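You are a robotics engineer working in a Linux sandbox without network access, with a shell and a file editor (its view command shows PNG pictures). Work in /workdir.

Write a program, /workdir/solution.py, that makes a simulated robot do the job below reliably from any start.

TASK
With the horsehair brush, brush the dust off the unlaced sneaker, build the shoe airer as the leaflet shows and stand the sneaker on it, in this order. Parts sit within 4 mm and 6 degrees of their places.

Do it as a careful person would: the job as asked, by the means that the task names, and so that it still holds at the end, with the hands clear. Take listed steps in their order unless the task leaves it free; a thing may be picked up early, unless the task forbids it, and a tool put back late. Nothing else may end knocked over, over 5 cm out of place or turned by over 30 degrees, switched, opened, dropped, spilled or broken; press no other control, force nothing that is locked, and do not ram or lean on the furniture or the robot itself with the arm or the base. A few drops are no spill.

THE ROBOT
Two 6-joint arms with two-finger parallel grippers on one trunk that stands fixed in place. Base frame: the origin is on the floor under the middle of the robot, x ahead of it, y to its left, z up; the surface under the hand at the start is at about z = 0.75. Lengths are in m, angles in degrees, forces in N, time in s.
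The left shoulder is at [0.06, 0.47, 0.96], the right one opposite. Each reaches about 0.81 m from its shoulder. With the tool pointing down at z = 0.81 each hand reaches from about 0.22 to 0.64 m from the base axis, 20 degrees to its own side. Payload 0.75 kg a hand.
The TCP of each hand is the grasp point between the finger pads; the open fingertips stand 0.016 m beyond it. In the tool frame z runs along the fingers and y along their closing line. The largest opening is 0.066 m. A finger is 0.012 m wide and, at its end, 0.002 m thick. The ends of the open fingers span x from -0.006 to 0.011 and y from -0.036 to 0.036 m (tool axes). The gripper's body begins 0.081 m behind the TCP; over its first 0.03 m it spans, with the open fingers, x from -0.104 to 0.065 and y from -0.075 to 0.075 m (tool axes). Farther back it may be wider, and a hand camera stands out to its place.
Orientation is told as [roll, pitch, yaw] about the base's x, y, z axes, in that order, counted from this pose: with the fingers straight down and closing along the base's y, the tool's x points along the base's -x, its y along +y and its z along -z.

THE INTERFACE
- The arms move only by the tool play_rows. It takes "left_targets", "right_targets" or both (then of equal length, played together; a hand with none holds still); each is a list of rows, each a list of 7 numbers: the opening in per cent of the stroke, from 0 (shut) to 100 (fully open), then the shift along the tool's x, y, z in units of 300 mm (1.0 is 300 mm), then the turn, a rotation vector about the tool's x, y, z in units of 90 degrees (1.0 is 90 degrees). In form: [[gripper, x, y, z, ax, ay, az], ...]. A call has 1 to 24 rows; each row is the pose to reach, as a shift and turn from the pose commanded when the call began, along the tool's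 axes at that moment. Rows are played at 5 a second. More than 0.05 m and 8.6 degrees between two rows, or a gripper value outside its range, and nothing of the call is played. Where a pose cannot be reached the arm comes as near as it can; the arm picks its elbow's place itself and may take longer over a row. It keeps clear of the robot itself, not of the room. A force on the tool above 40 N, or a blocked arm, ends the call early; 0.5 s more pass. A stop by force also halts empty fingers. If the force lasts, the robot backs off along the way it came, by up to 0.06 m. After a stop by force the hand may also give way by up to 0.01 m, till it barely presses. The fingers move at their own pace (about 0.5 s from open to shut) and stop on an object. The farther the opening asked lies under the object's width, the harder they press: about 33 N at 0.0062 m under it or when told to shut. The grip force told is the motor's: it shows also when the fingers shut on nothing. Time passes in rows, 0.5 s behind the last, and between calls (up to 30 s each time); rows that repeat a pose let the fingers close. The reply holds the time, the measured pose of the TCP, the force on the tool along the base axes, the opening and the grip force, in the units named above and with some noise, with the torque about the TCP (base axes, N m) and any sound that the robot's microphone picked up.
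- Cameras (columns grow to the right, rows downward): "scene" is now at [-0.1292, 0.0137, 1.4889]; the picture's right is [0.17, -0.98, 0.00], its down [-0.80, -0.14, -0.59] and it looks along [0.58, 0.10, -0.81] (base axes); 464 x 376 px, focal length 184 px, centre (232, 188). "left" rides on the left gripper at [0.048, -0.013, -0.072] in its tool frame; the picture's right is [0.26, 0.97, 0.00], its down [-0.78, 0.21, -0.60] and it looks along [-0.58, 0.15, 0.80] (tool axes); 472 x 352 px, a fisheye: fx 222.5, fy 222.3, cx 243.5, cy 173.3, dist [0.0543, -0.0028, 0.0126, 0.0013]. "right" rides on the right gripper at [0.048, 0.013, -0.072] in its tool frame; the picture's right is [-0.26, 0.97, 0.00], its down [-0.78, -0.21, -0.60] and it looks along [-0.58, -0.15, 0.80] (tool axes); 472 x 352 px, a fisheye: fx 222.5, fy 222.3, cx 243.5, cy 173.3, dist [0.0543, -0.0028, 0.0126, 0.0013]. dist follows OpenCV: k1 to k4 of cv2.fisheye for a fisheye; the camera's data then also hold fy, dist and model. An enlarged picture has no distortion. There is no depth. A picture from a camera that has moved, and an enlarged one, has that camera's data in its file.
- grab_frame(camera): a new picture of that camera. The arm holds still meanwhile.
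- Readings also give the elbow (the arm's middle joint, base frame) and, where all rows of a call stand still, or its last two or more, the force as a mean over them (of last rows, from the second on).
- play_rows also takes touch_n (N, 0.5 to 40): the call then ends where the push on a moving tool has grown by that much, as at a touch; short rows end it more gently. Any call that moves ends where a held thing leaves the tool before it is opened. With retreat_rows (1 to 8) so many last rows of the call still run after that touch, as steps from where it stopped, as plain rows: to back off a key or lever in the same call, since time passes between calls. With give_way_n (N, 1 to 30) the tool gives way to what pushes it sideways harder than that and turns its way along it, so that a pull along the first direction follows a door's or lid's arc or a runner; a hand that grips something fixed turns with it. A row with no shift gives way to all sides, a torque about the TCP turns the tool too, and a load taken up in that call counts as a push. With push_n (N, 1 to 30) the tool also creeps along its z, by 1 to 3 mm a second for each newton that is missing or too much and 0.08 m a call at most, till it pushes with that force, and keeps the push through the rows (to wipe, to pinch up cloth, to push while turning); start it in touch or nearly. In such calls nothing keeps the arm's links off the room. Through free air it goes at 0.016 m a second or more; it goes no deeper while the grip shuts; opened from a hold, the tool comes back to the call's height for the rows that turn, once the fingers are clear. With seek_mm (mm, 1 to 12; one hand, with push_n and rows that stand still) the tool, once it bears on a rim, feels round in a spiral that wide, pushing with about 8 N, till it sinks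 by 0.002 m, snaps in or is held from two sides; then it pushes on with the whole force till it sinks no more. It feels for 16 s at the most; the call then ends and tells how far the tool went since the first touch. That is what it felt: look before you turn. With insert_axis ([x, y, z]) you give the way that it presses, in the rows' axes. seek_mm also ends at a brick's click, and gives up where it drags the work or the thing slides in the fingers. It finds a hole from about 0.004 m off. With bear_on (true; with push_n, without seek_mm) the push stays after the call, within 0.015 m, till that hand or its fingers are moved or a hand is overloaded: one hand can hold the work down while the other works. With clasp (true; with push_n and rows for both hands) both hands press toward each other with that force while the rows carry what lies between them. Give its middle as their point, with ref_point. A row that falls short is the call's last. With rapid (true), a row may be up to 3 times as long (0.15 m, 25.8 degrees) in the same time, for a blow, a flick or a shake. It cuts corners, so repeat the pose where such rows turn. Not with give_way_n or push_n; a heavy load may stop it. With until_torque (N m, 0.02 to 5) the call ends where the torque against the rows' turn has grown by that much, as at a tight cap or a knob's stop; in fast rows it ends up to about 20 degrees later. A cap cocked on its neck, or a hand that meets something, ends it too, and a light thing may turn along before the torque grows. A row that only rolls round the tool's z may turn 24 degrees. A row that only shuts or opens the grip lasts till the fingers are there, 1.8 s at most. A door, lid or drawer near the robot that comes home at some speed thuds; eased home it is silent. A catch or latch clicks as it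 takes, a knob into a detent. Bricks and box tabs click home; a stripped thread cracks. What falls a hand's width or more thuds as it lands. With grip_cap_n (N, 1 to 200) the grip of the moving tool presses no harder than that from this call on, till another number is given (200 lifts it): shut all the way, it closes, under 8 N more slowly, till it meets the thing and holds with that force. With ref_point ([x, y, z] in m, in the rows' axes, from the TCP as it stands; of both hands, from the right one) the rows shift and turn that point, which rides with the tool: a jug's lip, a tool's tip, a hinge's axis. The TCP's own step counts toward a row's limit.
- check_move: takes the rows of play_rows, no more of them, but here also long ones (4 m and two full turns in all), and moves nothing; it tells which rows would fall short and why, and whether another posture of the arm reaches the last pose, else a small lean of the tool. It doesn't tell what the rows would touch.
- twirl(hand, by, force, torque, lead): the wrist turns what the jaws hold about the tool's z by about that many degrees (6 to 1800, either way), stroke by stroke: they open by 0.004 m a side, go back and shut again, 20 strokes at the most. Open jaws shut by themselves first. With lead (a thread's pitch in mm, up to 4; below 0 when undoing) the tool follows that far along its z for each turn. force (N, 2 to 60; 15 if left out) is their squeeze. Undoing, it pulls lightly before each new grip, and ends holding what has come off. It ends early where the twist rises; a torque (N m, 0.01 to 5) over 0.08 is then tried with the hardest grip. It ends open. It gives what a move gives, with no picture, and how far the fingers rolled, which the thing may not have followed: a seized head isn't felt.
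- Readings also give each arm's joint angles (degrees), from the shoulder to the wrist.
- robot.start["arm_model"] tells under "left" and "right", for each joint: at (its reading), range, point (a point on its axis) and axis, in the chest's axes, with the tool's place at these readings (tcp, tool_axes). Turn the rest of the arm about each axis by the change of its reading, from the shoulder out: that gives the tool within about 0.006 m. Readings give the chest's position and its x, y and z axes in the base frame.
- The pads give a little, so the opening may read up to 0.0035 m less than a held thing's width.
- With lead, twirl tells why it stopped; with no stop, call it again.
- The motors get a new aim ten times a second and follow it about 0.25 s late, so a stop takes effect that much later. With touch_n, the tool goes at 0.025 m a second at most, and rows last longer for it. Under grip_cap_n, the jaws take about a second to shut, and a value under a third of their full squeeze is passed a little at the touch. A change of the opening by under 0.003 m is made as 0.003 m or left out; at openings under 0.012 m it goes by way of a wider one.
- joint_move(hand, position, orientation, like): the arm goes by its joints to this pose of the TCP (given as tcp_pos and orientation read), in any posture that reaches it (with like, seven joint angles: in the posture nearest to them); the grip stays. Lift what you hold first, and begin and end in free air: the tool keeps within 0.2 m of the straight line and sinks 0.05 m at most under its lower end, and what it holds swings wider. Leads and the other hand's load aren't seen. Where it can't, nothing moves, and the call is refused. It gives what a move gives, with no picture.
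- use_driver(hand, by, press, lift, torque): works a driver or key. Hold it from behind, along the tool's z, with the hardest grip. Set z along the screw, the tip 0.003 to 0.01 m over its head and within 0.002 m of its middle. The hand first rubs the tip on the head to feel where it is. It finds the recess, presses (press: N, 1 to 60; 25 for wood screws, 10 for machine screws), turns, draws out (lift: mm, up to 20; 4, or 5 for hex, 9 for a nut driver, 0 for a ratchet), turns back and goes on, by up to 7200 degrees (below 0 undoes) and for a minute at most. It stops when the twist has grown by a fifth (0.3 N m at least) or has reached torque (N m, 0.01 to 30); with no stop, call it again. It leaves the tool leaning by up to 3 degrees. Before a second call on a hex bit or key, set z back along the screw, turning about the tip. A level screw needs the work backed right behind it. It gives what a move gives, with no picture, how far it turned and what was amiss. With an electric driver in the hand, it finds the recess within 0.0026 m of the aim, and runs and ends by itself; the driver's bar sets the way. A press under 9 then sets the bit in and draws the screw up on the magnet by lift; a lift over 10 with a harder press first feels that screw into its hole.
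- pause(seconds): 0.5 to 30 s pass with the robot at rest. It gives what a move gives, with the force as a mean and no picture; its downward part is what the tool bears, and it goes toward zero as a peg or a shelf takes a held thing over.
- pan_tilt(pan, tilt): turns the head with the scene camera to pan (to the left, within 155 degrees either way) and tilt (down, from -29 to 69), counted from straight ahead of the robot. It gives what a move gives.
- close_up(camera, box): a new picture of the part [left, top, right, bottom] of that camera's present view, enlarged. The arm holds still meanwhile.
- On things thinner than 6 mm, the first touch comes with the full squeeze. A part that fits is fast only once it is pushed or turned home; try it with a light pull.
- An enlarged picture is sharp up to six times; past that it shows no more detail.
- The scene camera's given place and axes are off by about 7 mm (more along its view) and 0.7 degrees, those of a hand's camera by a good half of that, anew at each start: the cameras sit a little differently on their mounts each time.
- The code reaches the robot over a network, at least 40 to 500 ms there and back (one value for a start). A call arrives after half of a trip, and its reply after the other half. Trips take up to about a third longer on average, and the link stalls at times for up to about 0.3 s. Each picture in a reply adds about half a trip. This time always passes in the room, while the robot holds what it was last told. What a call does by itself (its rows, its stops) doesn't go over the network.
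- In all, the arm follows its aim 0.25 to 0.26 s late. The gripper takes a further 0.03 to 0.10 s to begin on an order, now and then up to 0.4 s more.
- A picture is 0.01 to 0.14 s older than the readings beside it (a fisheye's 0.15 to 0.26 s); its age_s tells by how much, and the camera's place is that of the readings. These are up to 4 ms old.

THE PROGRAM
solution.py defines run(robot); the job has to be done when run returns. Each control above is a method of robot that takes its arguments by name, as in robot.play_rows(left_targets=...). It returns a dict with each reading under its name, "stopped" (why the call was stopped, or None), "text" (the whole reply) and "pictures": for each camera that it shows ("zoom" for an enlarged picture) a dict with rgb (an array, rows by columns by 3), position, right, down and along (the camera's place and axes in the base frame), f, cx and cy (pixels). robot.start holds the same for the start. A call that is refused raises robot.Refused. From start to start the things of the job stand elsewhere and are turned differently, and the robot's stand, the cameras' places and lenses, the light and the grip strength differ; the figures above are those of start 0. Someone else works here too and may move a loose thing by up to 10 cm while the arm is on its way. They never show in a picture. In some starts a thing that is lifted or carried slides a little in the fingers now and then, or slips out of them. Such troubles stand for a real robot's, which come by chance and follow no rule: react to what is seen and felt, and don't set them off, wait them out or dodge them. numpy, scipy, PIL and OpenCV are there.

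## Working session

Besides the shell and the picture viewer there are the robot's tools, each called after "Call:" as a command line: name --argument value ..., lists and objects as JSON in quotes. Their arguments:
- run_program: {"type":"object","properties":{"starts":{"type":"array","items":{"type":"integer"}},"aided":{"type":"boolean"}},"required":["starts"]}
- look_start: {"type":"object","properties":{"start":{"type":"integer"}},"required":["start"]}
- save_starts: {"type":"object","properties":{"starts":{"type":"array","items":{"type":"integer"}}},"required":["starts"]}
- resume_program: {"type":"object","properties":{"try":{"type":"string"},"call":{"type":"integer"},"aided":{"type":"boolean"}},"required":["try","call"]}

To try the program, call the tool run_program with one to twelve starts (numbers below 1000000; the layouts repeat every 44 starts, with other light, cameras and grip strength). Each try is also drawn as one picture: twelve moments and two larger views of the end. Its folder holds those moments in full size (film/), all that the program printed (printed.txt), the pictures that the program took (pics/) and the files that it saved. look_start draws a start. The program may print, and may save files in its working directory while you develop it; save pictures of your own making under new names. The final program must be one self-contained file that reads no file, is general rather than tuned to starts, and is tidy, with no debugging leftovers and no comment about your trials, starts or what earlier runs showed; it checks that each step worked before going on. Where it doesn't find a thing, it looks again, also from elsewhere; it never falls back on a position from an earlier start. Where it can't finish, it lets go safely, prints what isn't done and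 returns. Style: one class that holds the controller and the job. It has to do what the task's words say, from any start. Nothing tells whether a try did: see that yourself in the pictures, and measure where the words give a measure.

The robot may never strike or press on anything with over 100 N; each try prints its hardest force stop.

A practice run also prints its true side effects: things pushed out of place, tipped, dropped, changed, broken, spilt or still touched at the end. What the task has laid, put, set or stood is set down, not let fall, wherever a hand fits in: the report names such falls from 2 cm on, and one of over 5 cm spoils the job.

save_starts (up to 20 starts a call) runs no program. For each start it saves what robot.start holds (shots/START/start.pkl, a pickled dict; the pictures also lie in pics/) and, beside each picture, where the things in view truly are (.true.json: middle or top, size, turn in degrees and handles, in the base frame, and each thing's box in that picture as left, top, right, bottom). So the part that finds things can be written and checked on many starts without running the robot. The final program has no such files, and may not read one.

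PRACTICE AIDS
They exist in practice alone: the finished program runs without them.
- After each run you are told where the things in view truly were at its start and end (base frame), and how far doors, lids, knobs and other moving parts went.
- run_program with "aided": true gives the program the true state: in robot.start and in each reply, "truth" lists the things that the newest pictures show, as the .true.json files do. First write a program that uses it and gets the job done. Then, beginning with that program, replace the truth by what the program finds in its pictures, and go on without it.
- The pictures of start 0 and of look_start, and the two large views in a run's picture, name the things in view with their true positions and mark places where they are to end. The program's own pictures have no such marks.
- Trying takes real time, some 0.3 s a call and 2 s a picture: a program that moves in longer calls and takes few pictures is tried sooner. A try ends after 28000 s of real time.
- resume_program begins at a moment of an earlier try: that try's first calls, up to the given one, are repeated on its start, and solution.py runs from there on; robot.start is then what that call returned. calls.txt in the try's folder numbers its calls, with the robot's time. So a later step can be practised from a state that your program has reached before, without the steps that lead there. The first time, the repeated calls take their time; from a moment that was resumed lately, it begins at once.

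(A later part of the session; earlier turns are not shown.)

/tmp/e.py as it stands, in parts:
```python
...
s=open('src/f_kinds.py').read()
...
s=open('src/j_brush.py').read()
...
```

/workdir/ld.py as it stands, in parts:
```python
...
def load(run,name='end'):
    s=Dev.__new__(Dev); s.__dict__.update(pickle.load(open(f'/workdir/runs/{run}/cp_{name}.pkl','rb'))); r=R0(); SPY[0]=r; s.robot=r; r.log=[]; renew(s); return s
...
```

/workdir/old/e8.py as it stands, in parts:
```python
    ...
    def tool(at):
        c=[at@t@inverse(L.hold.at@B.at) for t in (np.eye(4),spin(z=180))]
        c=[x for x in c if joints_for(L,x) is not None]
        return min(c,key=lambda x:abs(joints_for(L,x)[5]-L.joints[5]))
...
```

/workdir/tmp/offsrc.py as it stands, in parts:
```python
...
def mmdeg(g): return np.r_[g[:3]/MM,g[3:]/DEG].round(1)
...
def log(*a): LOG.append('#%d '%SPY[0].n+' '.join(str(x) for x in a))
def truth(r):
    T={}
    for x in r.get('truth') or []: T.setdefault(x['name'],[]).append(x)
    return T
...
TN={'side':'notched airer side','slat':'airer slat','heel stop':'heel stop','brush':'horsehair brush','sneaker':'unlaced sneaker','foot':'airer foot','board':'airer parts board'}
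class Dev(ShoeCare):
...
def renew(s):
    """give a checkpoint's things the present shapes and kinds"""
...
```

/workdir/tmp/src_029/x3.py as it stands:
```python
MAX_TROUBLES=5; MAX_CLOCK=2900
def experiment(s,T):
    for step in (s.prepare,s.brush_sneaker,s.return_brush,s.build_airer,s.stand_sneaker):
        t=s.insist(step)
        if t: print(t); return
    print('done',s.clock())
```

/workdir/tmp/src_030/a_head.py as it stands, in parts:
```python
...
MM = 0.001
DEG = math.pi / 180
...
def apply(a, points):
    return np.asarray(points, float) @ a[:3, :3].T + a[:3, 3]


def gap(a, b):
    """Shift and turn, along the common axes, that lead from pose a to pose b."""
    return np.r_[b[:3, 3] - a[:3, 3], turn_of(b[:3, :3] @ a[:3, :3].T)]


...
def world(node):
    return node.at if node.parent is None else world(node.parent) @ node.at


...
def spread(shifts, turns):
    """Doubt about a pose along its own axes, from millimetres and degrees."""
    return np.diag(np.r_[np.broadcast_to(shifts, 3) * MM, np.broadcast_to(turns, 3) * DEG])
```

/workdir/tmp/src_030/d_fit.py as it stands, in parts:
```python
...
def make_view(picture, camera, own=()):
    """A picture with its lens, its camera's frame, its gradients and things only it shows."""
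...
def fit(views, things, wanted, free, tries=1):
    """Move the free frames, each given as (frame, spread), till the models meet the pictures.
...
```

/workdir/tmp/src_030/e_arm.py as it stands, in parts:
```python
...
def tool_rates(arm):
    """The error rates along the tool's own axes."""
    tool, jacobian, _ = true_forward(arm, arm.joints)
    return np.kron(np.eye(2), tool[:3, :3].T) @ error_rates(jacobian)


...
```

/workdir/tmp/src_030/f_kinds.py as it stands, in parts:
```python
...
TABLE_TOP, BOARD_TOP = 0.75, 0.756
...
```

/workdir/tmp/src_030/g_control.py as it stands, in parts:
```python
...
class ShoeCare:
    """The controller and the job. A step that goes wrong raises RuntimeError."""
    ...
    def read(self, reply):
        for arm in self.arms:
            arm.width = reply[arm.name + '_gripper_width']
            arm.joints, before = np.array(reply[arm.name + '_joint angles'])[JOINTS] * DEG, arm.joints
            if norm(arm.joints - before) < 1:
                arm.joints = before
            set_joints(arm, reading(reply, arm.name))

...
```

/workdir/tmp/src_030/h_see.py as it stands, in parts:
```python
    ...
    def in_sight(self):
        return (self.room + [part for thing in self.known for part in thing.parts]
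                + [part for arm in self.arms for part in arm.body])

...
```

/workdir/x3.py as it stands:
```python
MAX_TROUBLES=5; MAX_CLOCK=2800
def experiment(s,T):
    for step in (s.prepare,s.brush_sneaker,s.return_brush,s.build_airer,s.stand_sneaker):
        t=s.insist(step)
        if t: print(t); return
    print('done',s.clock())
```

View /workdir/tmp/a.png

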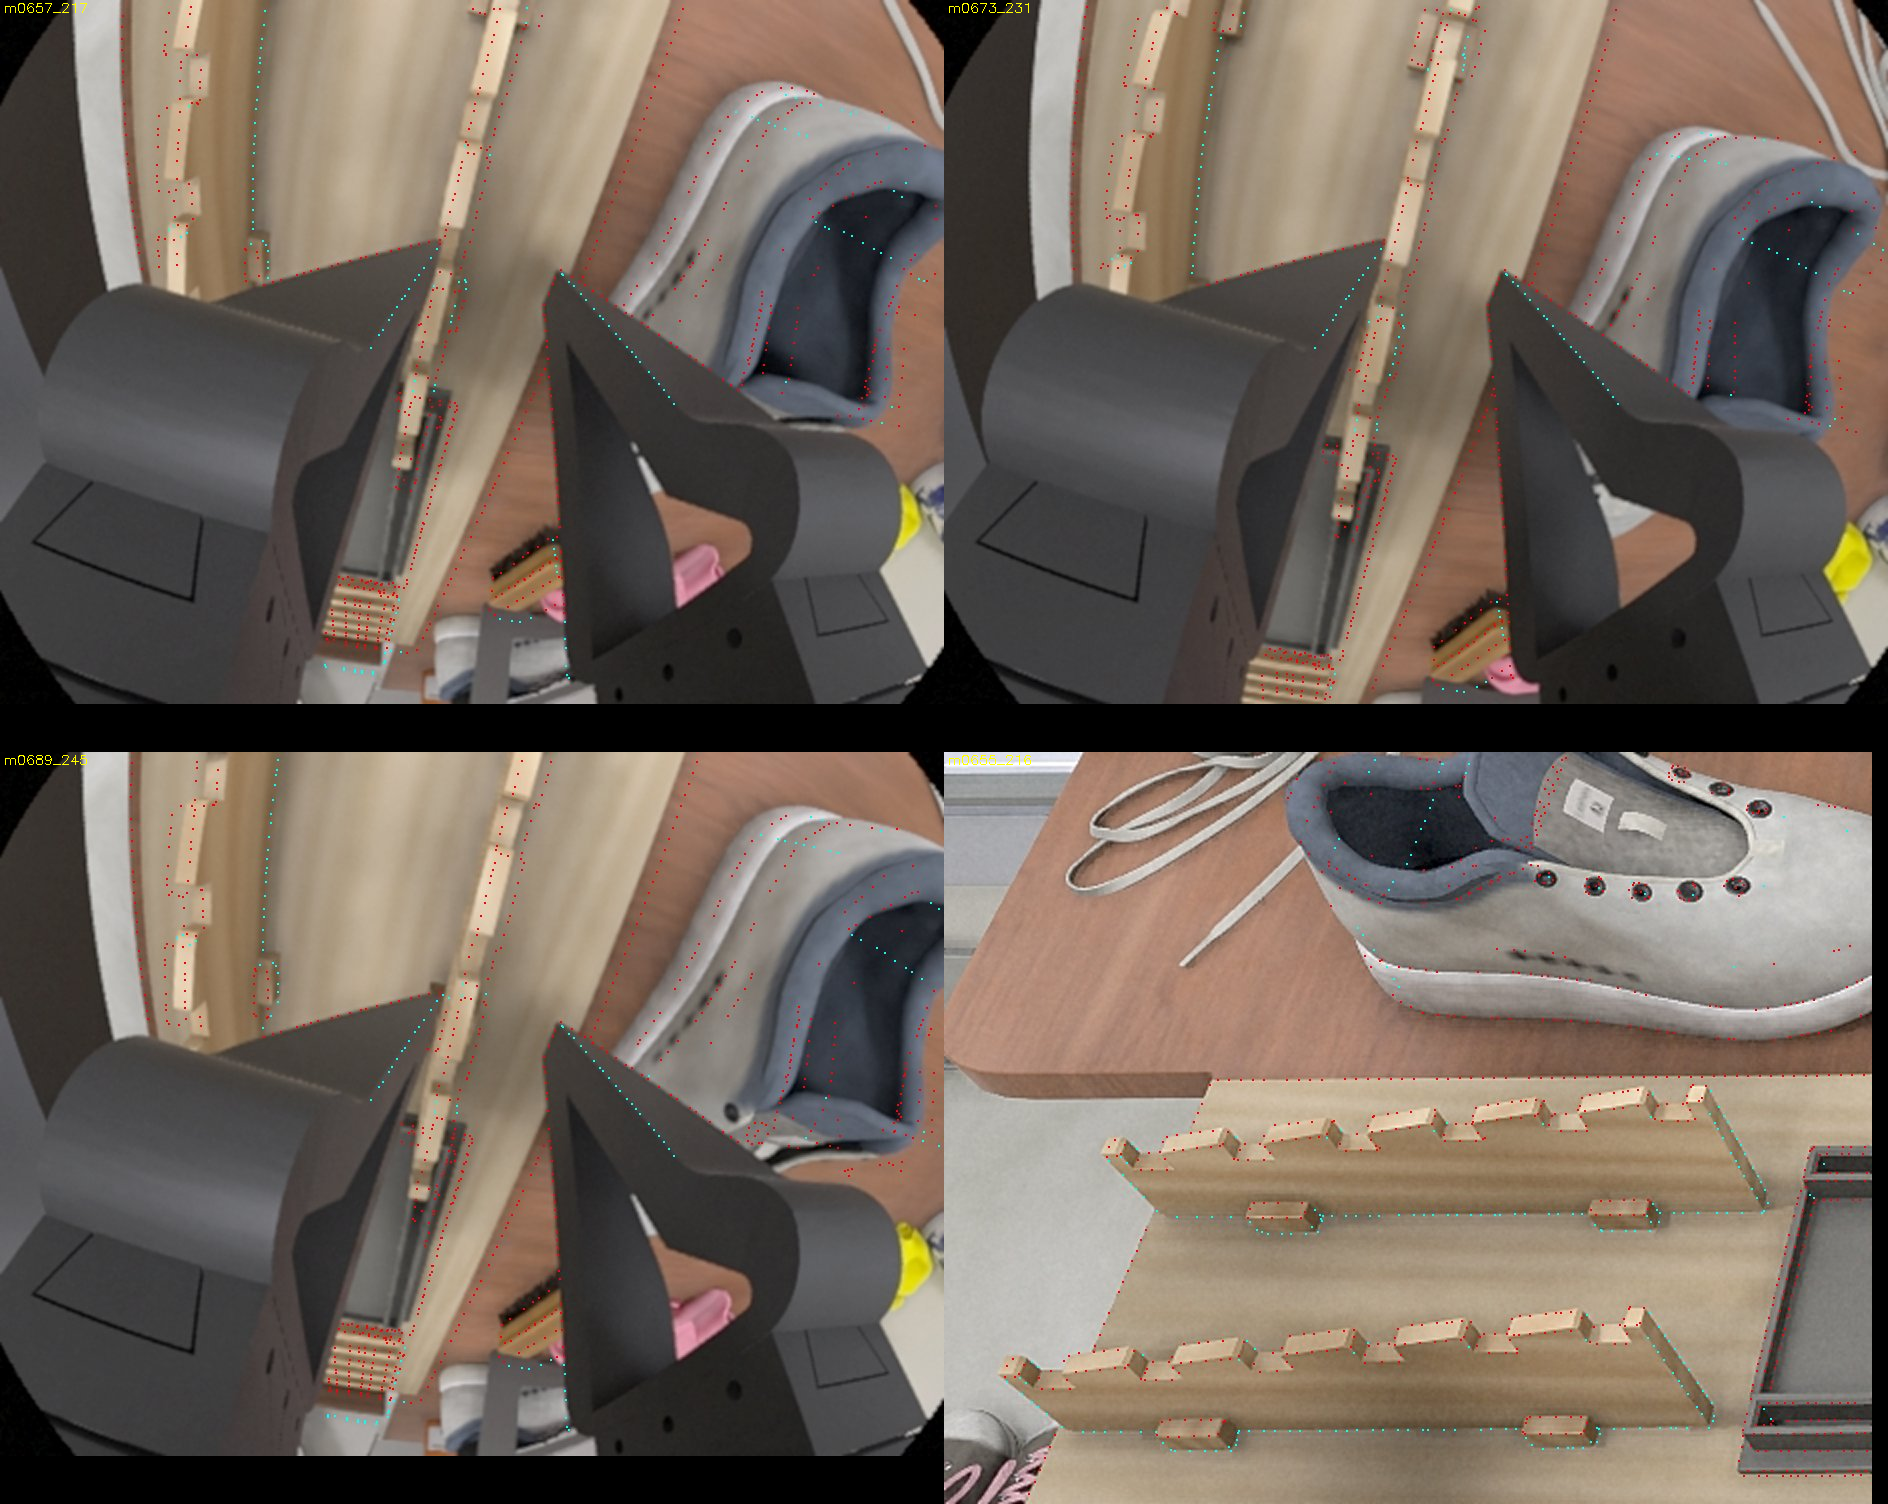

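```bash
cd /workdir && cat replay.py; cat tmp/rpm.sh; cat off.py | head -40; grep -E "m side" runs/0{29,30}_start*/dev.txt | grep tool | cut -c1-150 | awk '{printf "%s %s %s %s %s | ", substr($1,6,12),$4,$5,$6,$7; if (NR%4==0) print ""}'
```

```text
# replay.py run exp [snippet]: feed a run's logged replies to the present code
import sys,pickle,glob,os
run_,exp=sys.argv[1:3]
src=''.join(open(f).read() for f in sorted(glob.glob(os.environ.get('SRC','/workdir/src')+'/[a-y]_*.py')))+open('/workdir/wrap.py').read()+open('/workdir/'+exp).read()
open('/workdir/tmp/replayed.py','w').write(src); exec(compile(src,'/workdir/tmp/replayed.py','exec'))
LG=pickle.load(open(f'/workdir/runs/{run_}/log.pkl','rb'))
class End(Exception): pass
class Fake:
    Refused=KeyError
    def __init__(s): s.start=LG[0][2]; s.i=0
    def __getattr__(s,name):
        def f(**kw):
            s.i+=1
            if s.i>=len(LG) or s.i>STOP or LG[s.i][0]!=name: raise End('log ends/diverges at %d: %s'%(s.i,name))
            return LG[s.i][2]
        return f
STOP=int(os.environ.get('STOP',1e9))
RP='/workdir/tmp/rp'+run_[-3:]; os.makedirs(RP,exist_ok=True); os.chdir(RP); [os.remove(f) for f in glob.glob('*')]
if os.environ.get('PRE'): exec(os.environ['PRE'])
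spy=SPY[0]=Spy(Fake()); s=Dev(spy)
try: experiment(s,truth(LG[0][2]))
except (End,KeyboardInterrupt) as e: print(e)
except Exception: print(traceback.format_exc()[-900:])
print('\n'.join(LOG[-int(os.environ.get('N',30)):]))
if len(sys.argv)>3: exec(sys.argv[3])
#!/bin/bash
cd /workdir; SRC=/workdir/tmp/src_${2:-029} N=1 PRE="$(cat tmp/pre_m.py)" ./py replay.py $1 tmp/src_${2:-029}/x3.py "pickle.dump(HV2,open('/workdir/runs/$1/mv.pkl','wb')); print(len(HV2))" 2>&1 | tail -2 | cut -c1-200
# offline ShoeCare with things at their true places: s=world_of(layout)
import glob,json,pickle,sys,time,warnings; warnings.simplefilter("ignore")
_src=''.join(open(f).read() for f in sorted(glob.glob('/workdir/src/[a-y]_*.py')))+open('/workdir/wrap.py').read()
open('/workdir/tmp/offsrc.py','w').write(_src); exec(compile(_src,'/workdir/tmp/offsrc.py','exec'))
class R0:
    n=0
def put_arm(s,arm,at):
    arm.joints=joints_for(arm,at); set_body(arm,arm.joints,arm.width)
def world_of(k):
    r=R0(); r.start=pickle.load(open(f'/workdir/shots/{k}/start.pkl','rb')); SPY[0]=r; s=ShoeCare(r); T={}
    for f in sorted(glob.glob(f'/workdir/shots/{k}/pics/*.true.json'),key=lambda f:'scene' not in f):
        D={}
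        for t in json.load(open(f))['things']: D.setdefault(t['name'],[]).append(t)
        for n,v in D.items():
            if len(v)>len(T.get(n,[])): T[n]=v
    s.board.at=shift(*T['airer foot'][0]['centre'][:2],BOARD_TOP); s.known=[s.board,s.foot]+s.sides
    for t,x,y in zip(s.known[1:],(0,-.05,.05),(0,.275,.275)): t.parent,t.at=s.board,shift(x,y)
    s.head.at=shift(-.13,.01,1.49); s.room.append(frame(None,s.board,KEEP_OUT))
    for ts,n,o in ((s.slats,'airer slat',90),([s.heel_stop],'heel stop',90),([s.brush],'horsehair brush',0),([s.sneaker],'unlaced sneaker',0)):
        for t,x in zip(ts,T.get(n,[])): t.at=shift(*x['centre'][:2],.756 if 'a' in n[:1] or n[:4]=='heel' else .75)@spin(z=x['yaw']+o); s.known.append(t)
    for a in s.arms: put_arm(s,a,PARKED[a.name])
    return s
def hold(arm,t,g): arm.held,t.parent,t.at,arm.hold.at=t,arm.hold,inverse(g),np.eye(4); arm.width=arm.opening=t.widths[0]+.004
029_start223 OK 91/95 s0.97 (362 | 029_start223 OK 81/113 s0.82 (362 | 029_start223 OK 166/249 541/558 s0.67 | 029_start223 OK 222/316 550/562 s0.63 | 
029_start223 OK 178/265 566/666 s0.64 | 029_start223 OK 92/102 s0.91 (261 | 029_start223 OK 99/118 s0.89 (262 | 029_start223 OK 227/301 536/699 s0.64 | 
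029_start223 OK 242/313 472/628 s0.65 | 029_start223 OK 213/269 443/533 s0.67 | 029_start231 OK 96/109 s0.89 (368 | 029_start231 OK 93/118 s0.84 (368 | 
029_start231 OK 155/234 546/577 s0.66 | 029_start231 BAD 201/278 514/545 s0.57 | 029_start231 BAD 200/279 514/545 s0.57 | 029_start231 BAD 74/255 502/547 s0.40 | 
029_start231 BAD 71/273 474/535 s0.21 | 029_start231 BAD 40/212 492/547 s0.14 | 029_start231 BAD 47/141 488/593 s0.23 | 029_start231 OK 201/278 514/545 s0.57 | 
029_start231 OK 164/228 600/685 s0.69 | 029_start231 OK 93/104 s0.92 (267 | 029_start231 OK 100/119 s0.88 (268 | 029_start231 OK 205/269 621/721 s0.58 | 
029_start231 OK 209/274 573/692 s0.63 | 029_start231 OK 172/231 572/626 s0.66 | 030_start100 BAD 70/96 s0.20 (367 | 030_start100 BAD 90/104 s0.45 (367 | 
030_start100 BAD 76/104 s0.43 (367 | 030_start107 OK 104/108 s0.89 (464 | 030_start107 OK 96/115 s0.89 (465 | 030_start107 OK 171/258 518/540 s0.75 | 
030_start107 OK 196/263 600/608 s0.75 | 030_start107 OK 177/239 743/788 s0.75 | 030_start107 OK 93/98 s0.94 (364 | 030_start107 OK 98/118 s0.89 (364 | 
030_start107 OK 253/311 693/772 s0.59 | 030_start107 OK 268/322 664/730 s0.66 | 030_start107 OK 213/262 613/709 s0.69 | 030_start61/ OK 92/103 s0.90 (461 | 
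030_start61/ OK 95/115 s0.87 (461 | 030_start61/ OK 167/231 475/577 s0.65 | 030_start61/ OK 199/254 638/655 s0.65 | 030_start61/ OK 169/221 708/798 s0.69 | 
030_start61/ OK 87/101 s0.89 (360 | 030_start61/ OK 98/117 s0.89 (360 | 030_start61/ OK 242/297 694/789 s0.66 | 030_start61/ OK 238/298 646/739 s0.67 | 
030_start61/ OK 189/241 628/754 s0.72 | 030_start97/ OK 97/113 s0.89 (360 | 030_start97/ OK 91/116 s0.84 (360 | 030_start97/ OK 166/221 527/594 s0.64 | 
030_start97/ OK 223/272 567/617 s0.68 | 030_start97/ OK 175/226 706/843 s0.67 | 030_start97/ OK 92/104 s0.93 (259 | 030_start97/ OK 100/119 s0.89 (260 | 
030_start97/ OK 222/272 576/710 s0.60 | 030_start97/ OK 231/279 547/689 s0.62 | 030_start97/ OK 200/238 524/596 s0.69 | 
```

```bash
cd /workdir && cp x3.py tmp/src_030/ && cat tmp/pre_m.py; cat tmp/mv.py; ls tmp/*.py | tr '\n' ' '; grep -E "^#(2[0-9]|3[0-9]) " runs/030_start100/dev.txt | cut -c1-200
```

```text
HV2=[]
_m=Dev.measure
def measure(s,views,things,loose,arm=None,*a,**k):
    ok=_m(s,views,things,loose,arm,*a,**k); t=things[0]
    if t.name in('brush','sneaker') and (ok or not HV2 or HV2[-1]['n']!=s.robot.n):
        if HV2 and HV2[-1]['n']==s.robot.n and HV2[-1]['name']==t.name: HV2.pop()
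        HV2.append(dict(n=s.robot.n,name=t.name,ok=ok,at=world(t),held=[a.name for a in s.arms if a.held is t],err=s.err(t),
            tool=arm.tool.at.copy() if arm else None,
            views=[dict(rgb=v.rgb.astype(np.uint8),f=v.f,fy=v.focal[1],dist=v.dist,cx=v.centre[0]+.5,cy=v.centre[1]+.5,cam=world(v.camera)) for v in views],
            others=[(world(p),p.shape) for p in s.in_sight() if p not in t.parts]))
    return ok
Dev.measure=measure
cv2.imwrite=lambda *a:0
draw=lambda *a:np.zeros((2,2,3))
checkpoint=lambda *a:0
from ld import *
def mv(r,name='brush'):
    return [h for h in pickle.load(open(f'/workdir/runs/{r}/mv.pkl','rb')) if h['name']==name]
def views_of(h): return [make_view(v,frame(v['cam'])) for v in h['views']]
def things_of(h,shapes,at=None):
    t=make_thing('b',*shapes); t.at=h['at'].copy() if at is None else at
    return t,[frame(a,None,sh) for a,sh in h['others']]+t.parts
def tile(ims,cols):
    h=max(i.shape[0] for i in ims); w=max(i.shape[1] for i in ims); ims=[np.pad(i,((0,h-i.shape[0]),(0,w-i.shape[1]),(0,0))) for i in ims]
    ims+=[np.zeros_like(ims[0])]*(-len(ims)%cols)
    return np.vstack([np.hstack(ims[i:i+cols]) for i in range(0,len(ims),cols)])
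tmp/ba.py tmp/ba2.py tmp/bp.py tmp/br.py tmp/bs.py tmp/bs2.py tmp/c.py tmp/cc.py tmp/cc2.py tmp/cells.py tmp/cells2.py tmp/cells3.py tmp/d1.py tmp/d2.py tmp/d3.py tmp/d4.py tmp/e.py tmp/enh.py tmp/errs.py tmp/f105.py tmp/hq.py tmp/hr.py tmp/hu.py tmp/lay.py tmp/mr.py tmp/mv.py tmp/offsrc.py tmp/old_ik.py tmp/pre_h.py tmp/pre_m.py tmp/prof.py tmp/q.py tmp/replayed.py tmp/ro.py tmp/ro2.py tmp/s1.py tmp/s2.py tmp/st.py tmp/st2.py tmp/st3.py tmp/st4.py tmp/sub.py tmp/t.py tmp/tg.py tmp/tg2.py tmp/uw.py tmp/v1.py tmp/v2.py tmp/v3.py tmp/w.py #20 FOUND (507 119 750.0 y73.6)
#20 FIND sneaker
#21 FOUND (537 348 750.0 y97.2)
#23  m foot OK 244/330 s0.78 (317 184 756.0 y0.1) TRUE(0 0 765 y-90 t0) err(0.0 0.0 0.0) tool[10.8 -3.9  5.9  4.1 -5.2 -3.3] 0.3s
#25  m foot OK 491/582 s0.84 (317 184 756.0 y0.1) TRUE(0 0 765 y-90 t0) err(0.0 0.0 0.0) tool[-2.5  0.9 -5.8  0.7  0.6 -0.3] 0.2s
#27  m foot OK 254/271 s0.82 (317 184 756.0 y0.1) TRUE(0 0 765 y-90 t0) err(0.0 0.0 0.0) tool[-0.7  1.3 -1.7  0.3  0.1 -0.2] 0.2s
#30  m foot OK 328/364 s0.85 (317 184 756.0 y0.1) TRUE(0 0 765 y-90 t0) err(0.0 0.0 0.0) tool[-3.5 -0.6  6.6  2.3  2.3 -2.8] 0.2s
#32  m foot OK 583/622 s0.81 (317 184 756.0 y0.1) TRUE(0 0 765 y-90 t0) err(0.0 0.0 0.0) tool[ 2.7 -1.6  0.3  0.1  0.  -0.4] 0.2s
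#34  m foot OK 242/253 s0.91 (317 184 756.0 y0.1) TRUE(0 0 765 y-90 t0) err(0.0 0.0 0.0) tool[-0.8  1.8 -2.2  0.5  0.2  0.4] 0.2s
#35 CHECKPOINT brush_sneaker
#36  m brush OK 122/130 s0.87 (507 119 750.0 y73.4) TRUE(190 -65 771 y-106 t0) err(0.0 0.0 -0.2)  brush[ 0.3  0.1  0.   0.   0.  -0.2] 0.1s
#36 PICK brush left cost 8.1 grasp [ -4.   0.  36.   0.  -0. 180.] lean 0 t=67
#39  m brush BAD 22/90 s0.04 (507 119 750.0 y73.4) TRUE(190 -65 771 y-106 t0) err(0.0 0.0 -0.2) tool[0. 0. 0. 0. 0. 0.] brush[0. 0. 0. 0. 0. 0.] 0.1s
#39 TROUBLE RuntimeError('the brush is not where it was') watch<pick<pick<carry<bring<brush_sneaker t=74
#39 CHECKPOINT t1
#39 RECOVER
```

```bash
cd /workdir && cat > tmp/shn.py <<'E'
def shape_names(G):
    D={}
    for k,v in list(G.items()):
        if isinstance(v,G['Record']) and hasattr(v,'planes') and k.isupper(): D[k]=v
        elif k.isupper() and isinstance(v,list) and v and isinstance(v[0],G['Record']) and hasattr(v[0],'planes'):
            for i,x in enumerate(v): D['%s[%d]'%(k,i)]=x
        elif k.endswith('_KIND') and 'grasps' in v: D["%s['grasps']"%k]=v['grasps']
    return D
E
cat > tmp/pre_s.py <<'E'
import io
exec(open('/workdir/tmp/shn.py').read())
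SH={id(v):k for k,v in shape_names(globals()).items()}
class Pk(pickle.Pickler):
    def persistent_id(s,o): return SH.get(id(o))
SNAP=[]
_m=Dev.measure
def measure(s,views,things,loose,arm=None,*a,**k):
    first=not SNAP or SNAP[-1]['n']!=s.robot.n
    if first:
        b=io.BytesIO(); st={k_:v for k_,v in s.__dict__.items() if k_ not in('robot','_v','overview','_h','patches','dusty','shunned','grasp','pans')}
        Pk(b).dump((st,[dict(rgb=v.rgb.astype(np.uint8),f=v.f,fy=v.focal[1],dist=v.dist,cx=v.centre[0]+.5,cy=v.centre[1]+.5,cam=v.camera) for v in views],things,loose,arm,a,k))
        import inspect
        T={}
        for n_,kw,r in s.robot.log[-3:]: T.update(truth(r))
        SNAP.append(dict(n=s.robot.n,name=things[0].name,data=b.getvalue(),caller=inspect.stack()[1].function,arm=arm.name if arm else None,truth=T,tries=[]))
    ok=_m(s,views,things,loose,arm,*a,**k); SNAP[-1]['tries'].append(ok); SNAP[-1].update(ok=ok,at=world(things[0]),tool=arm.tool.at.copy() if arm else None,tfoot=s.tfoot)
    return ok
Dev.measure=measure
cv2.imwrite=lambda *a:0
draw=lambda *a:np.zeros((2,2,3))
checkpoint=lambda *a:0
E
cat > tmp/rps.sh <<'E'
#!/bin/bash
# rps.sh run : snapshots of every measure call -> runs/run/snap.pkl
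cd /workdir; v=${1:0:3}; SRC=/workdir/tmp/src_$v N=1 PRE="$(cat tmp/pre_s.py)" ./py replay.py $1 tmp/src_$v/x3.py "pickle.dump(SNAP,open('/workdir/runs/$1/snap.pkl','wb')); print(len(SNAP))" 2>&1 | tail -3 | cut -c1-200
E
chmod +x tmp/rps.sh
cat > sn.py <<'E'
from ld import *
import io
exec(open('/workdir/tmp/shn.py').read())
NAMES=shape_names(globals())
class Un(pickle.Unpickler):
    def persistent_load(s,k): return NAMES[k]
def snaps(run): return pickle.load(open(f'/workdir/runs/{run}/snap.pkl','rb'))
def opened(h):
    st,vs,things,loose,arm,a,k=Un(io.BytesIO(h['data'])).load(); s=ShoeCare.__new__(ShoeCare); s.__dict__.update(st); renew(s)
    return s,[make_view(v,v['cam']) for v in vs],things,loose,arm,a,k
def terr(s,h,thing):
    T=h['truth'].get(TN[thing.name]); tf=h['tfoot']
    if not T or not tf: return np.full(3,np.nan)
    c=apply(world(thing),(thing.corners.min(0)+thing.corners.max(0))/2)-world(s.foot)[:3,3]+(0,0,BOARD_TOP); f=np.r_[tf['centre'][:2],0]
    return min((c-(np.array(t['centre'])-f) for t in T),key=norm)/MM
def overlay(s,v,arm=None,sc=2):
    return draw(v,s.in_sight(),[p for o in s.known for p in o.parts]+(arm.fingers if arm else []),sc)
def tile(ims,cols,out='/workdir/tmp/a.png'):
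    h=max(i.shape[0] for i in ims); w=max(i.shape[1] for i in ims); ims=[np.pad(i,((0,h-i.shape[0]),(0,w-i.shape[1]),(0,0))) for i in ims]
    ims+=[np.zeros_like(ims[0])]*(-len(ims)%cols)
    cv2.imwrite(out,np.vstack([np.hstack(ims[i:i+cols]) for i in range(0,len(ims),cols)]))
E
(tmp/rps.sh 030_start100; tmp/rps.sh 030_start61) & (tmp/rps.sh 030_start107; tmp/rps.sh 030_start97); wait; ls -la runs/030*/snap.pkl
```

```text
#689 TROUBLE RuntimeError('the side is not where it was') watch<pick<pick<carry<bring<install<build_airer t=1408
215
done 2038.9
#924 RELEASED sneaker off [ 4.1  4.2  0.   0.  -0.   0.2] misplaced [4.3 4.7 0. ] TRUE(4 -27 894 y-90 t8) err(0.8 -0.6 -2.8) t=2039
277
done 1992.8
#933 RELEASED sneaker off [ 4.5  5.1  0.   0.  -0.   0.3] misplaced [4.7 5.8 0. ] TRUE(5 -28 894 y-90 t8) err(0.5 -0.0 -2.8) t=1993
278
done 1833.9
#933 RELEASED sneaker off [ 4.4  1.9  0.  -0.  -0.   0.1] misplaced [4.5 2.3 0. ] TRUE(1 -26 894 y-90 t8) err(1.8 -1.9 -2.8) t=1834
292
-rw-r--r-- 1 agent agent 148839511 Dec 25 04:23 runs/030_start100/snap.pkl
-rw-r--r-- 1 agent agent 202348448 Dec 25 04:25 runs/030_start107/snap.pkl
-rw-r--r-- 1 agent agent 202934634 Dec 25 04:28 runs/030_start61/snap.pkl
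-rw-r--r-- 1 agent agent 208470136 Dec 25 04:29 runs/030_start97/snap.pkl
```

```bash
cd /workdir && df -h /workdir | tail -1; cat > tmp/a1.py <<'E'
from sn import *
S=snaps('030_start100'); ims=[]
for h in S:
    if not h['tries'][0]: print(h['n'],h['name'],h['caller'],h['tries'])
for h in [h for h in S if h['n'] in (657,673,689,39)]:
    s,views,things,loose,arm,a,k=opened(h); tb=arm.tool.at.copy()
    rates=tool_rates(arm); print(np.sqrt(np.diag(rates@arm.doubt@rates.T))/np.r_[[MM]*3,[DEG]*3], (arm.errors[:12]/DEG).round(1),(arm.errors[-3:]/MM).round(1))
    free=list(loose)+[(arm.tool,np.linalg.cholesky(rates@arm.doubt@rates.T))]
    wanted=[p for o in s.known for p in o.parts]+arm.fingers; b=things[0].at.copy()
    r=fit(views,s.in_sight(),wanted,free,24); print(h['n'],mmdeg(gap(tb,arm.tool.at)),mmdeg(gap(b,things[0].at)),r.support,r.met.sum(),r.count.sum()); ims.append(overlay(s,views[0],arm))
    for sc in (2,4):
        arm.tool.at=tb.copy(); things[0].at=b.copy()
        r=fit(views,s.in_sight(),wanted,list(loose)+[(arm.tool,sc*free[-1][1])],96); print('  ',sc,mmdeg(gap(tb,arm.tool.at)),mmdeg(gap(b,things[0].at)),r.support,r.met.sum(),r.count.sum())
tile(ims,2)
E
./py tmp/a1.py
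```

```text
/dev/vda        252G  9.4G   72G  12% /
39 brush watch [False]
464 sneaker watch_load [False, False, False, False, False, False, False]
548 sneaker watch_load [False, False, False, False, False, False, True]
560 sneaker watch_load [False, False, False, False, False, False, True]
569 sneaker watch_load [False, False, False, False, False, False, True]
587 sneaker watch_load [False, False, False, False, False, False, True]
610 sneaker watch_load [False, True]
657 side watch [False]
673 side watch [False]
689 side watch [False]
[1.69 1.17 2.58 0.34 0.26 0.25] [ 1.7  0.2  0.5 -7.2 -0.5  1.1  0.   5.5 -3.7 -5.1  0.  -0. ] [  6.  -14.9  -1.2]
39 [ -4.7   2.7 -10.6   0.8   1.1  -0.2] [-3.   2.   0.  -0.  -0.   0.1] 0.03546779520276154 334.0 423.0
   2 [ -5.8   2.9 -12.6   0.5   1.3   0. ] [ 0.6  0.8  0.  -0.   0.  -0.4] 0.8884986573429312 408.0 426.0
   4 [ -6.    3.  -12.9   0.5   1.3   0.1] [ 0.5  0.9  0.  -0.   0.  -0.3] 0.8634169672125845 408.0 427.0
[0.9  0.98 1.02 0.29 0.25 0.25] [ 2.  -0.1 -0.8 -7.2 -0.4  1.3  0.   1.1 -4.8 -4.7  1.1 -0. ] [ 1.8 -9.8 -1.1]
657 [ 2.6 -0.5  3.5  0.5 -1.   0.1] [ 1.3 -1.3 -0.   0.  -0.  -0.2] 0.1982388522653558 366.0 677.0
   2 [ 2.7 -0.1 10.5 -0.2 -0.   0.1] [ 0.4  0.9 -0.1  0.   0.  -0.1] 0.9499514523314564 559.0 689.0
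   4 [ 2.9 -0.1 10.6 -0.2  0.   0.1] [ 0.6  0.9 -0.1  0.   0.  -0.1] 0.9118865633017206 563.0 691.0
[0.92 1.01 1.06 0.3  0.26 0.27] [ 2.  -0.1 -0.8 -7.2 -0.4  1.3  0.   1.1 -4.8 -4.7  1.1 -0. ] [ 1.8 -9.8 -1.1]
673 [ 1.7  0.2  6.2 -0.6 -0.6  0.1] [ 0.3  1.7 -0.1  0.  -0.  -0.4] 0.45245351426323477 447.0 690.0
   2 [ 2.2  0.3  9.9 -0.2  0.1  0.3] [ 0.2  0.1 -0.1 -0.  -0.  -0.1] 0.9168525493505545 567.0 700.0
   4 [ 2.4  0.3  9.9 -0.2  0.2  0.3] [ 0.3  0.1 -0.1 -0.  -0.  -0.1] 0.8986688182921283 562.0 700.0
[0.96 1.03 1.08 0.31 0.27 0.27] [ 2.  -0.1 -0.8 -7.2 -0.4  1.3  0.   1.1 -4.8 -4.7  1.1 -0. ] [ 1.8 -9.8 -1.1]
689 [ 2.5 -0.9  3.7  0.6 -1.   0.2] [ 0.9  1.1 -0.  -0.  -0.  -0.4] 0.4262175229322826 386.0 719.0
   2 [ 3.1 -0.1 10.8 -0.2  0.1  0.1] [ 0.7  1.1  0.  -0.   0.  -0.2] 0.8730353431255033 564.0 718.0
   4 [ 3.3 -0.  10.8 -0.2  0.2  0.1] [ 0.8  1.1  0.  -0.   0.  -0.2] 0.8728503488363538 567.0 717.0
```

View /workdir/tmp/a.png

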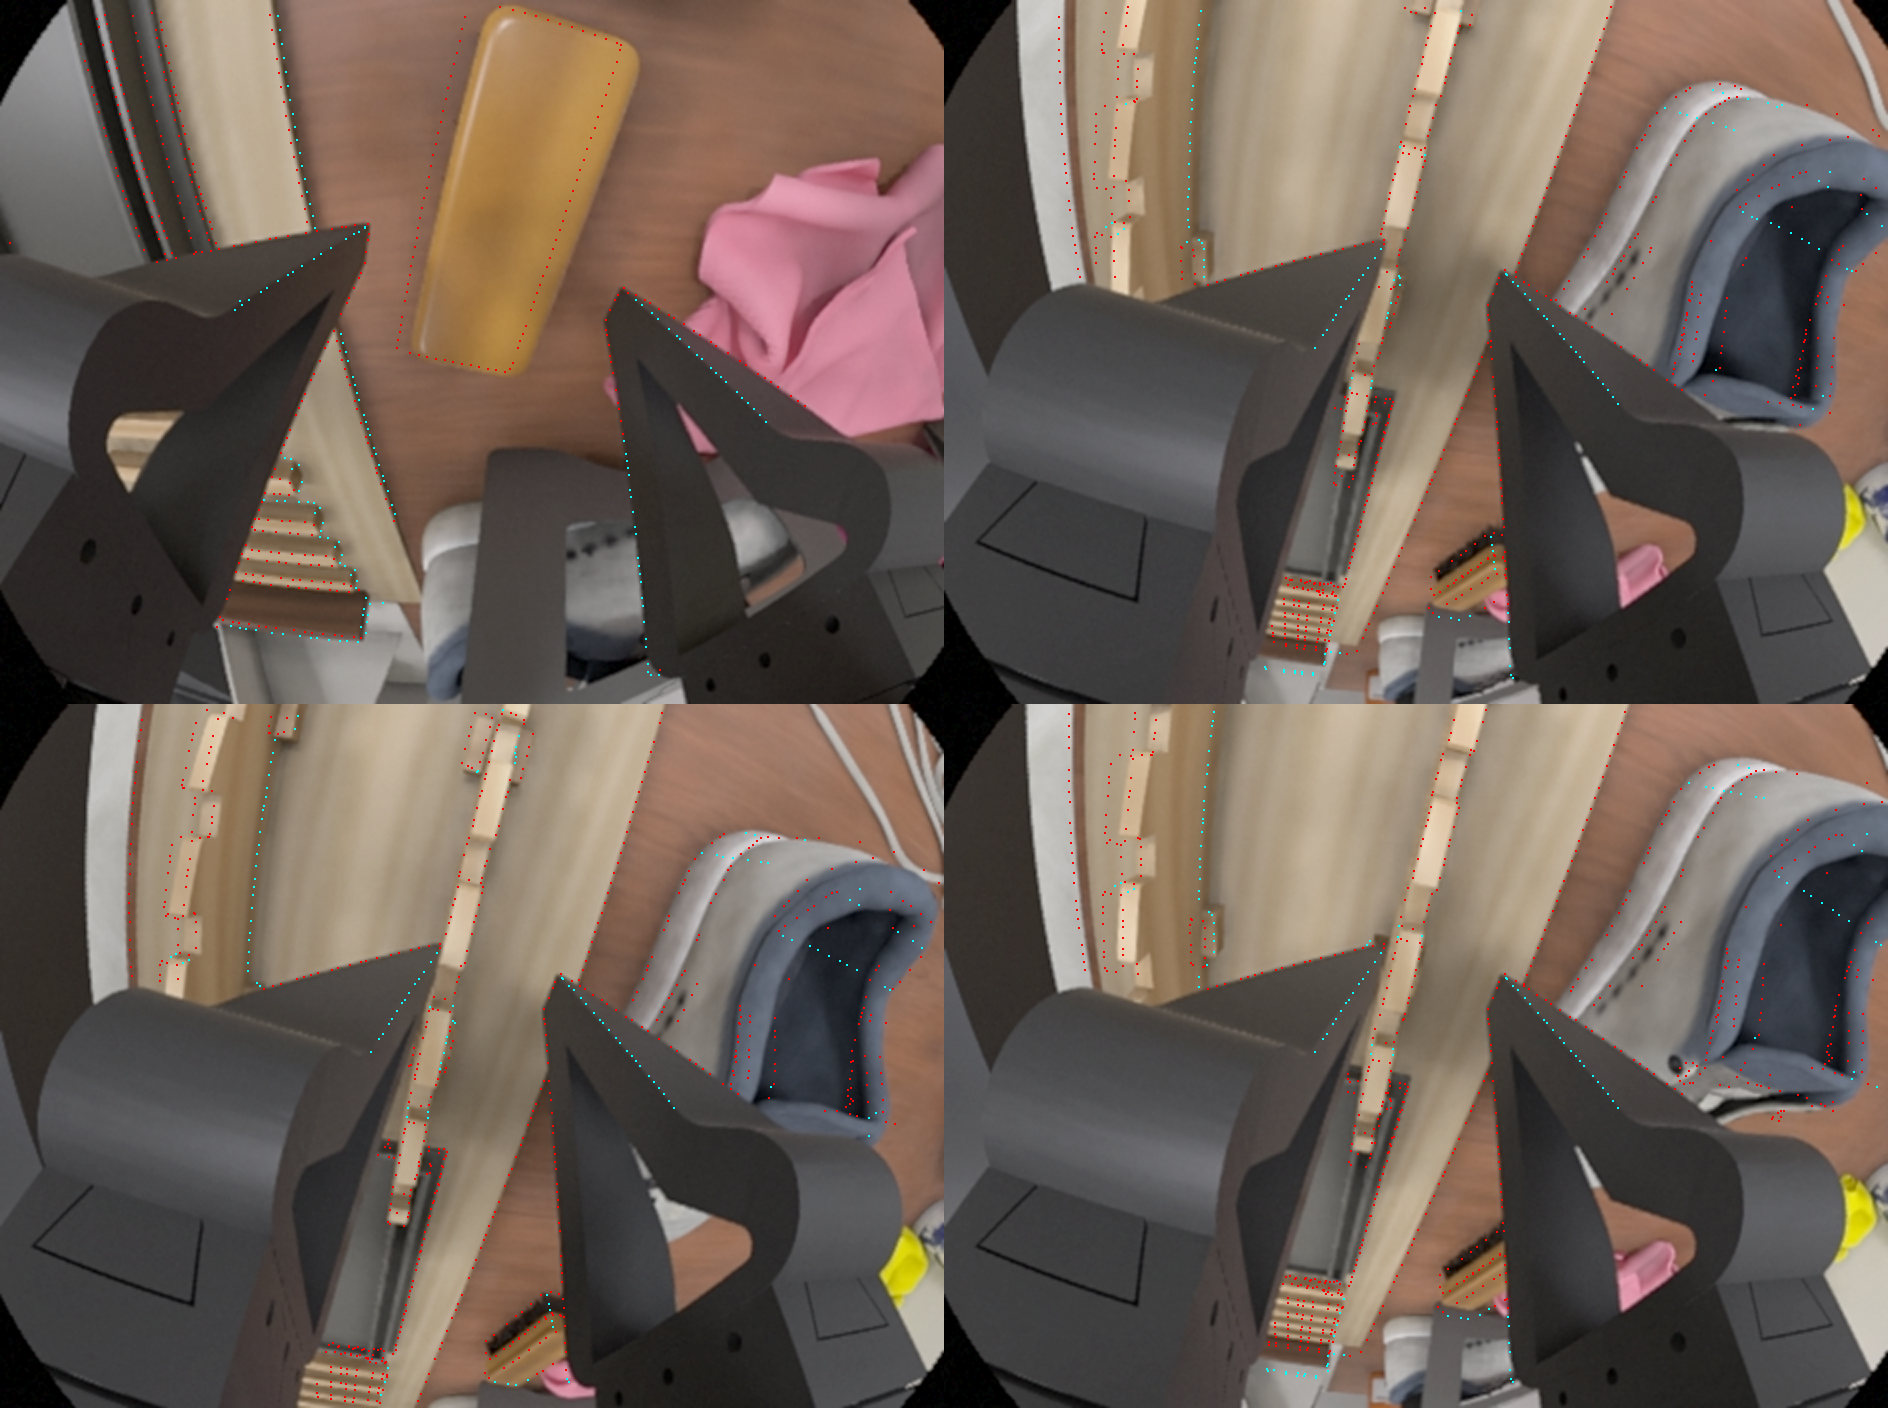

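```bash
cd /workdir && cat > tmp/a2.py <<'E'
from sn import *
out={}
for run in sys.argv[1:]:
    rows=[]
    for h in snaps(run):
        if not h['arm']: continue
        s,views,things,loose,arm,a,k=opened(h)
        if not any(v.dist is not None for v in views): continue
        tb=arm.tool.at.copy(); rates=tool_rates(arm); C=rates@arm.doubt@rates.T
        wanted=[p for o in s.known for p in o.parts]+arm.fingers
        if h['ok']: arm.tool.at=h['tool'].copy()
        L=np.linalg.cholesky(C+spread(5,.8)**2)
        for tries in (48,1): r=fit(views,s.in_sight(),wanted,list(loose)+[(arm.tool,L)],tries)
        rows.append(dict(n=h['n'],name=h['name'],caller=h['caller'],arm=arm.name,q=arm.joints.copy(),pred=tb,tool=arm.tool.at.copy(),C=C,R=r.doubt[-1],share=r.met.sum()/max(1,r.count.sum()),sup=r.support,held=arm.held.name if arm.held else None,trail=arm.trail.copy(),A=dict(home=arm.home,home_tool=arm.home_tool,points=arm.points,axes=arm.axes)))
    pickle.dump(rows,open(f'/workdir/runs/{run}/tools.pkl','wb'))
E
(./py tmp/a2.py 030_start100 030_start61; tmp/rps.sh 029_start223; ./py tmp/a2.py 029_start223) & (./py tmp/a2.py 030_start107 030_start97;  tmp/rps.sh 029_start231; ./py tmp/a2.py 029_start231); wait
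```

```text
done 2540.0
#969 RELEASED sneaker off [ 3.7  2.2  0.   0.   0.  -0.3] misplaced [4.  2.9 0. ] TRUE(2 -25 894 y-90 t8) err(0.5 -2.3 -2.9) t=2540
350
Still running in the background as job /tmp/bash_jobs.1000/91bceb39f512 (pid 11032).
```

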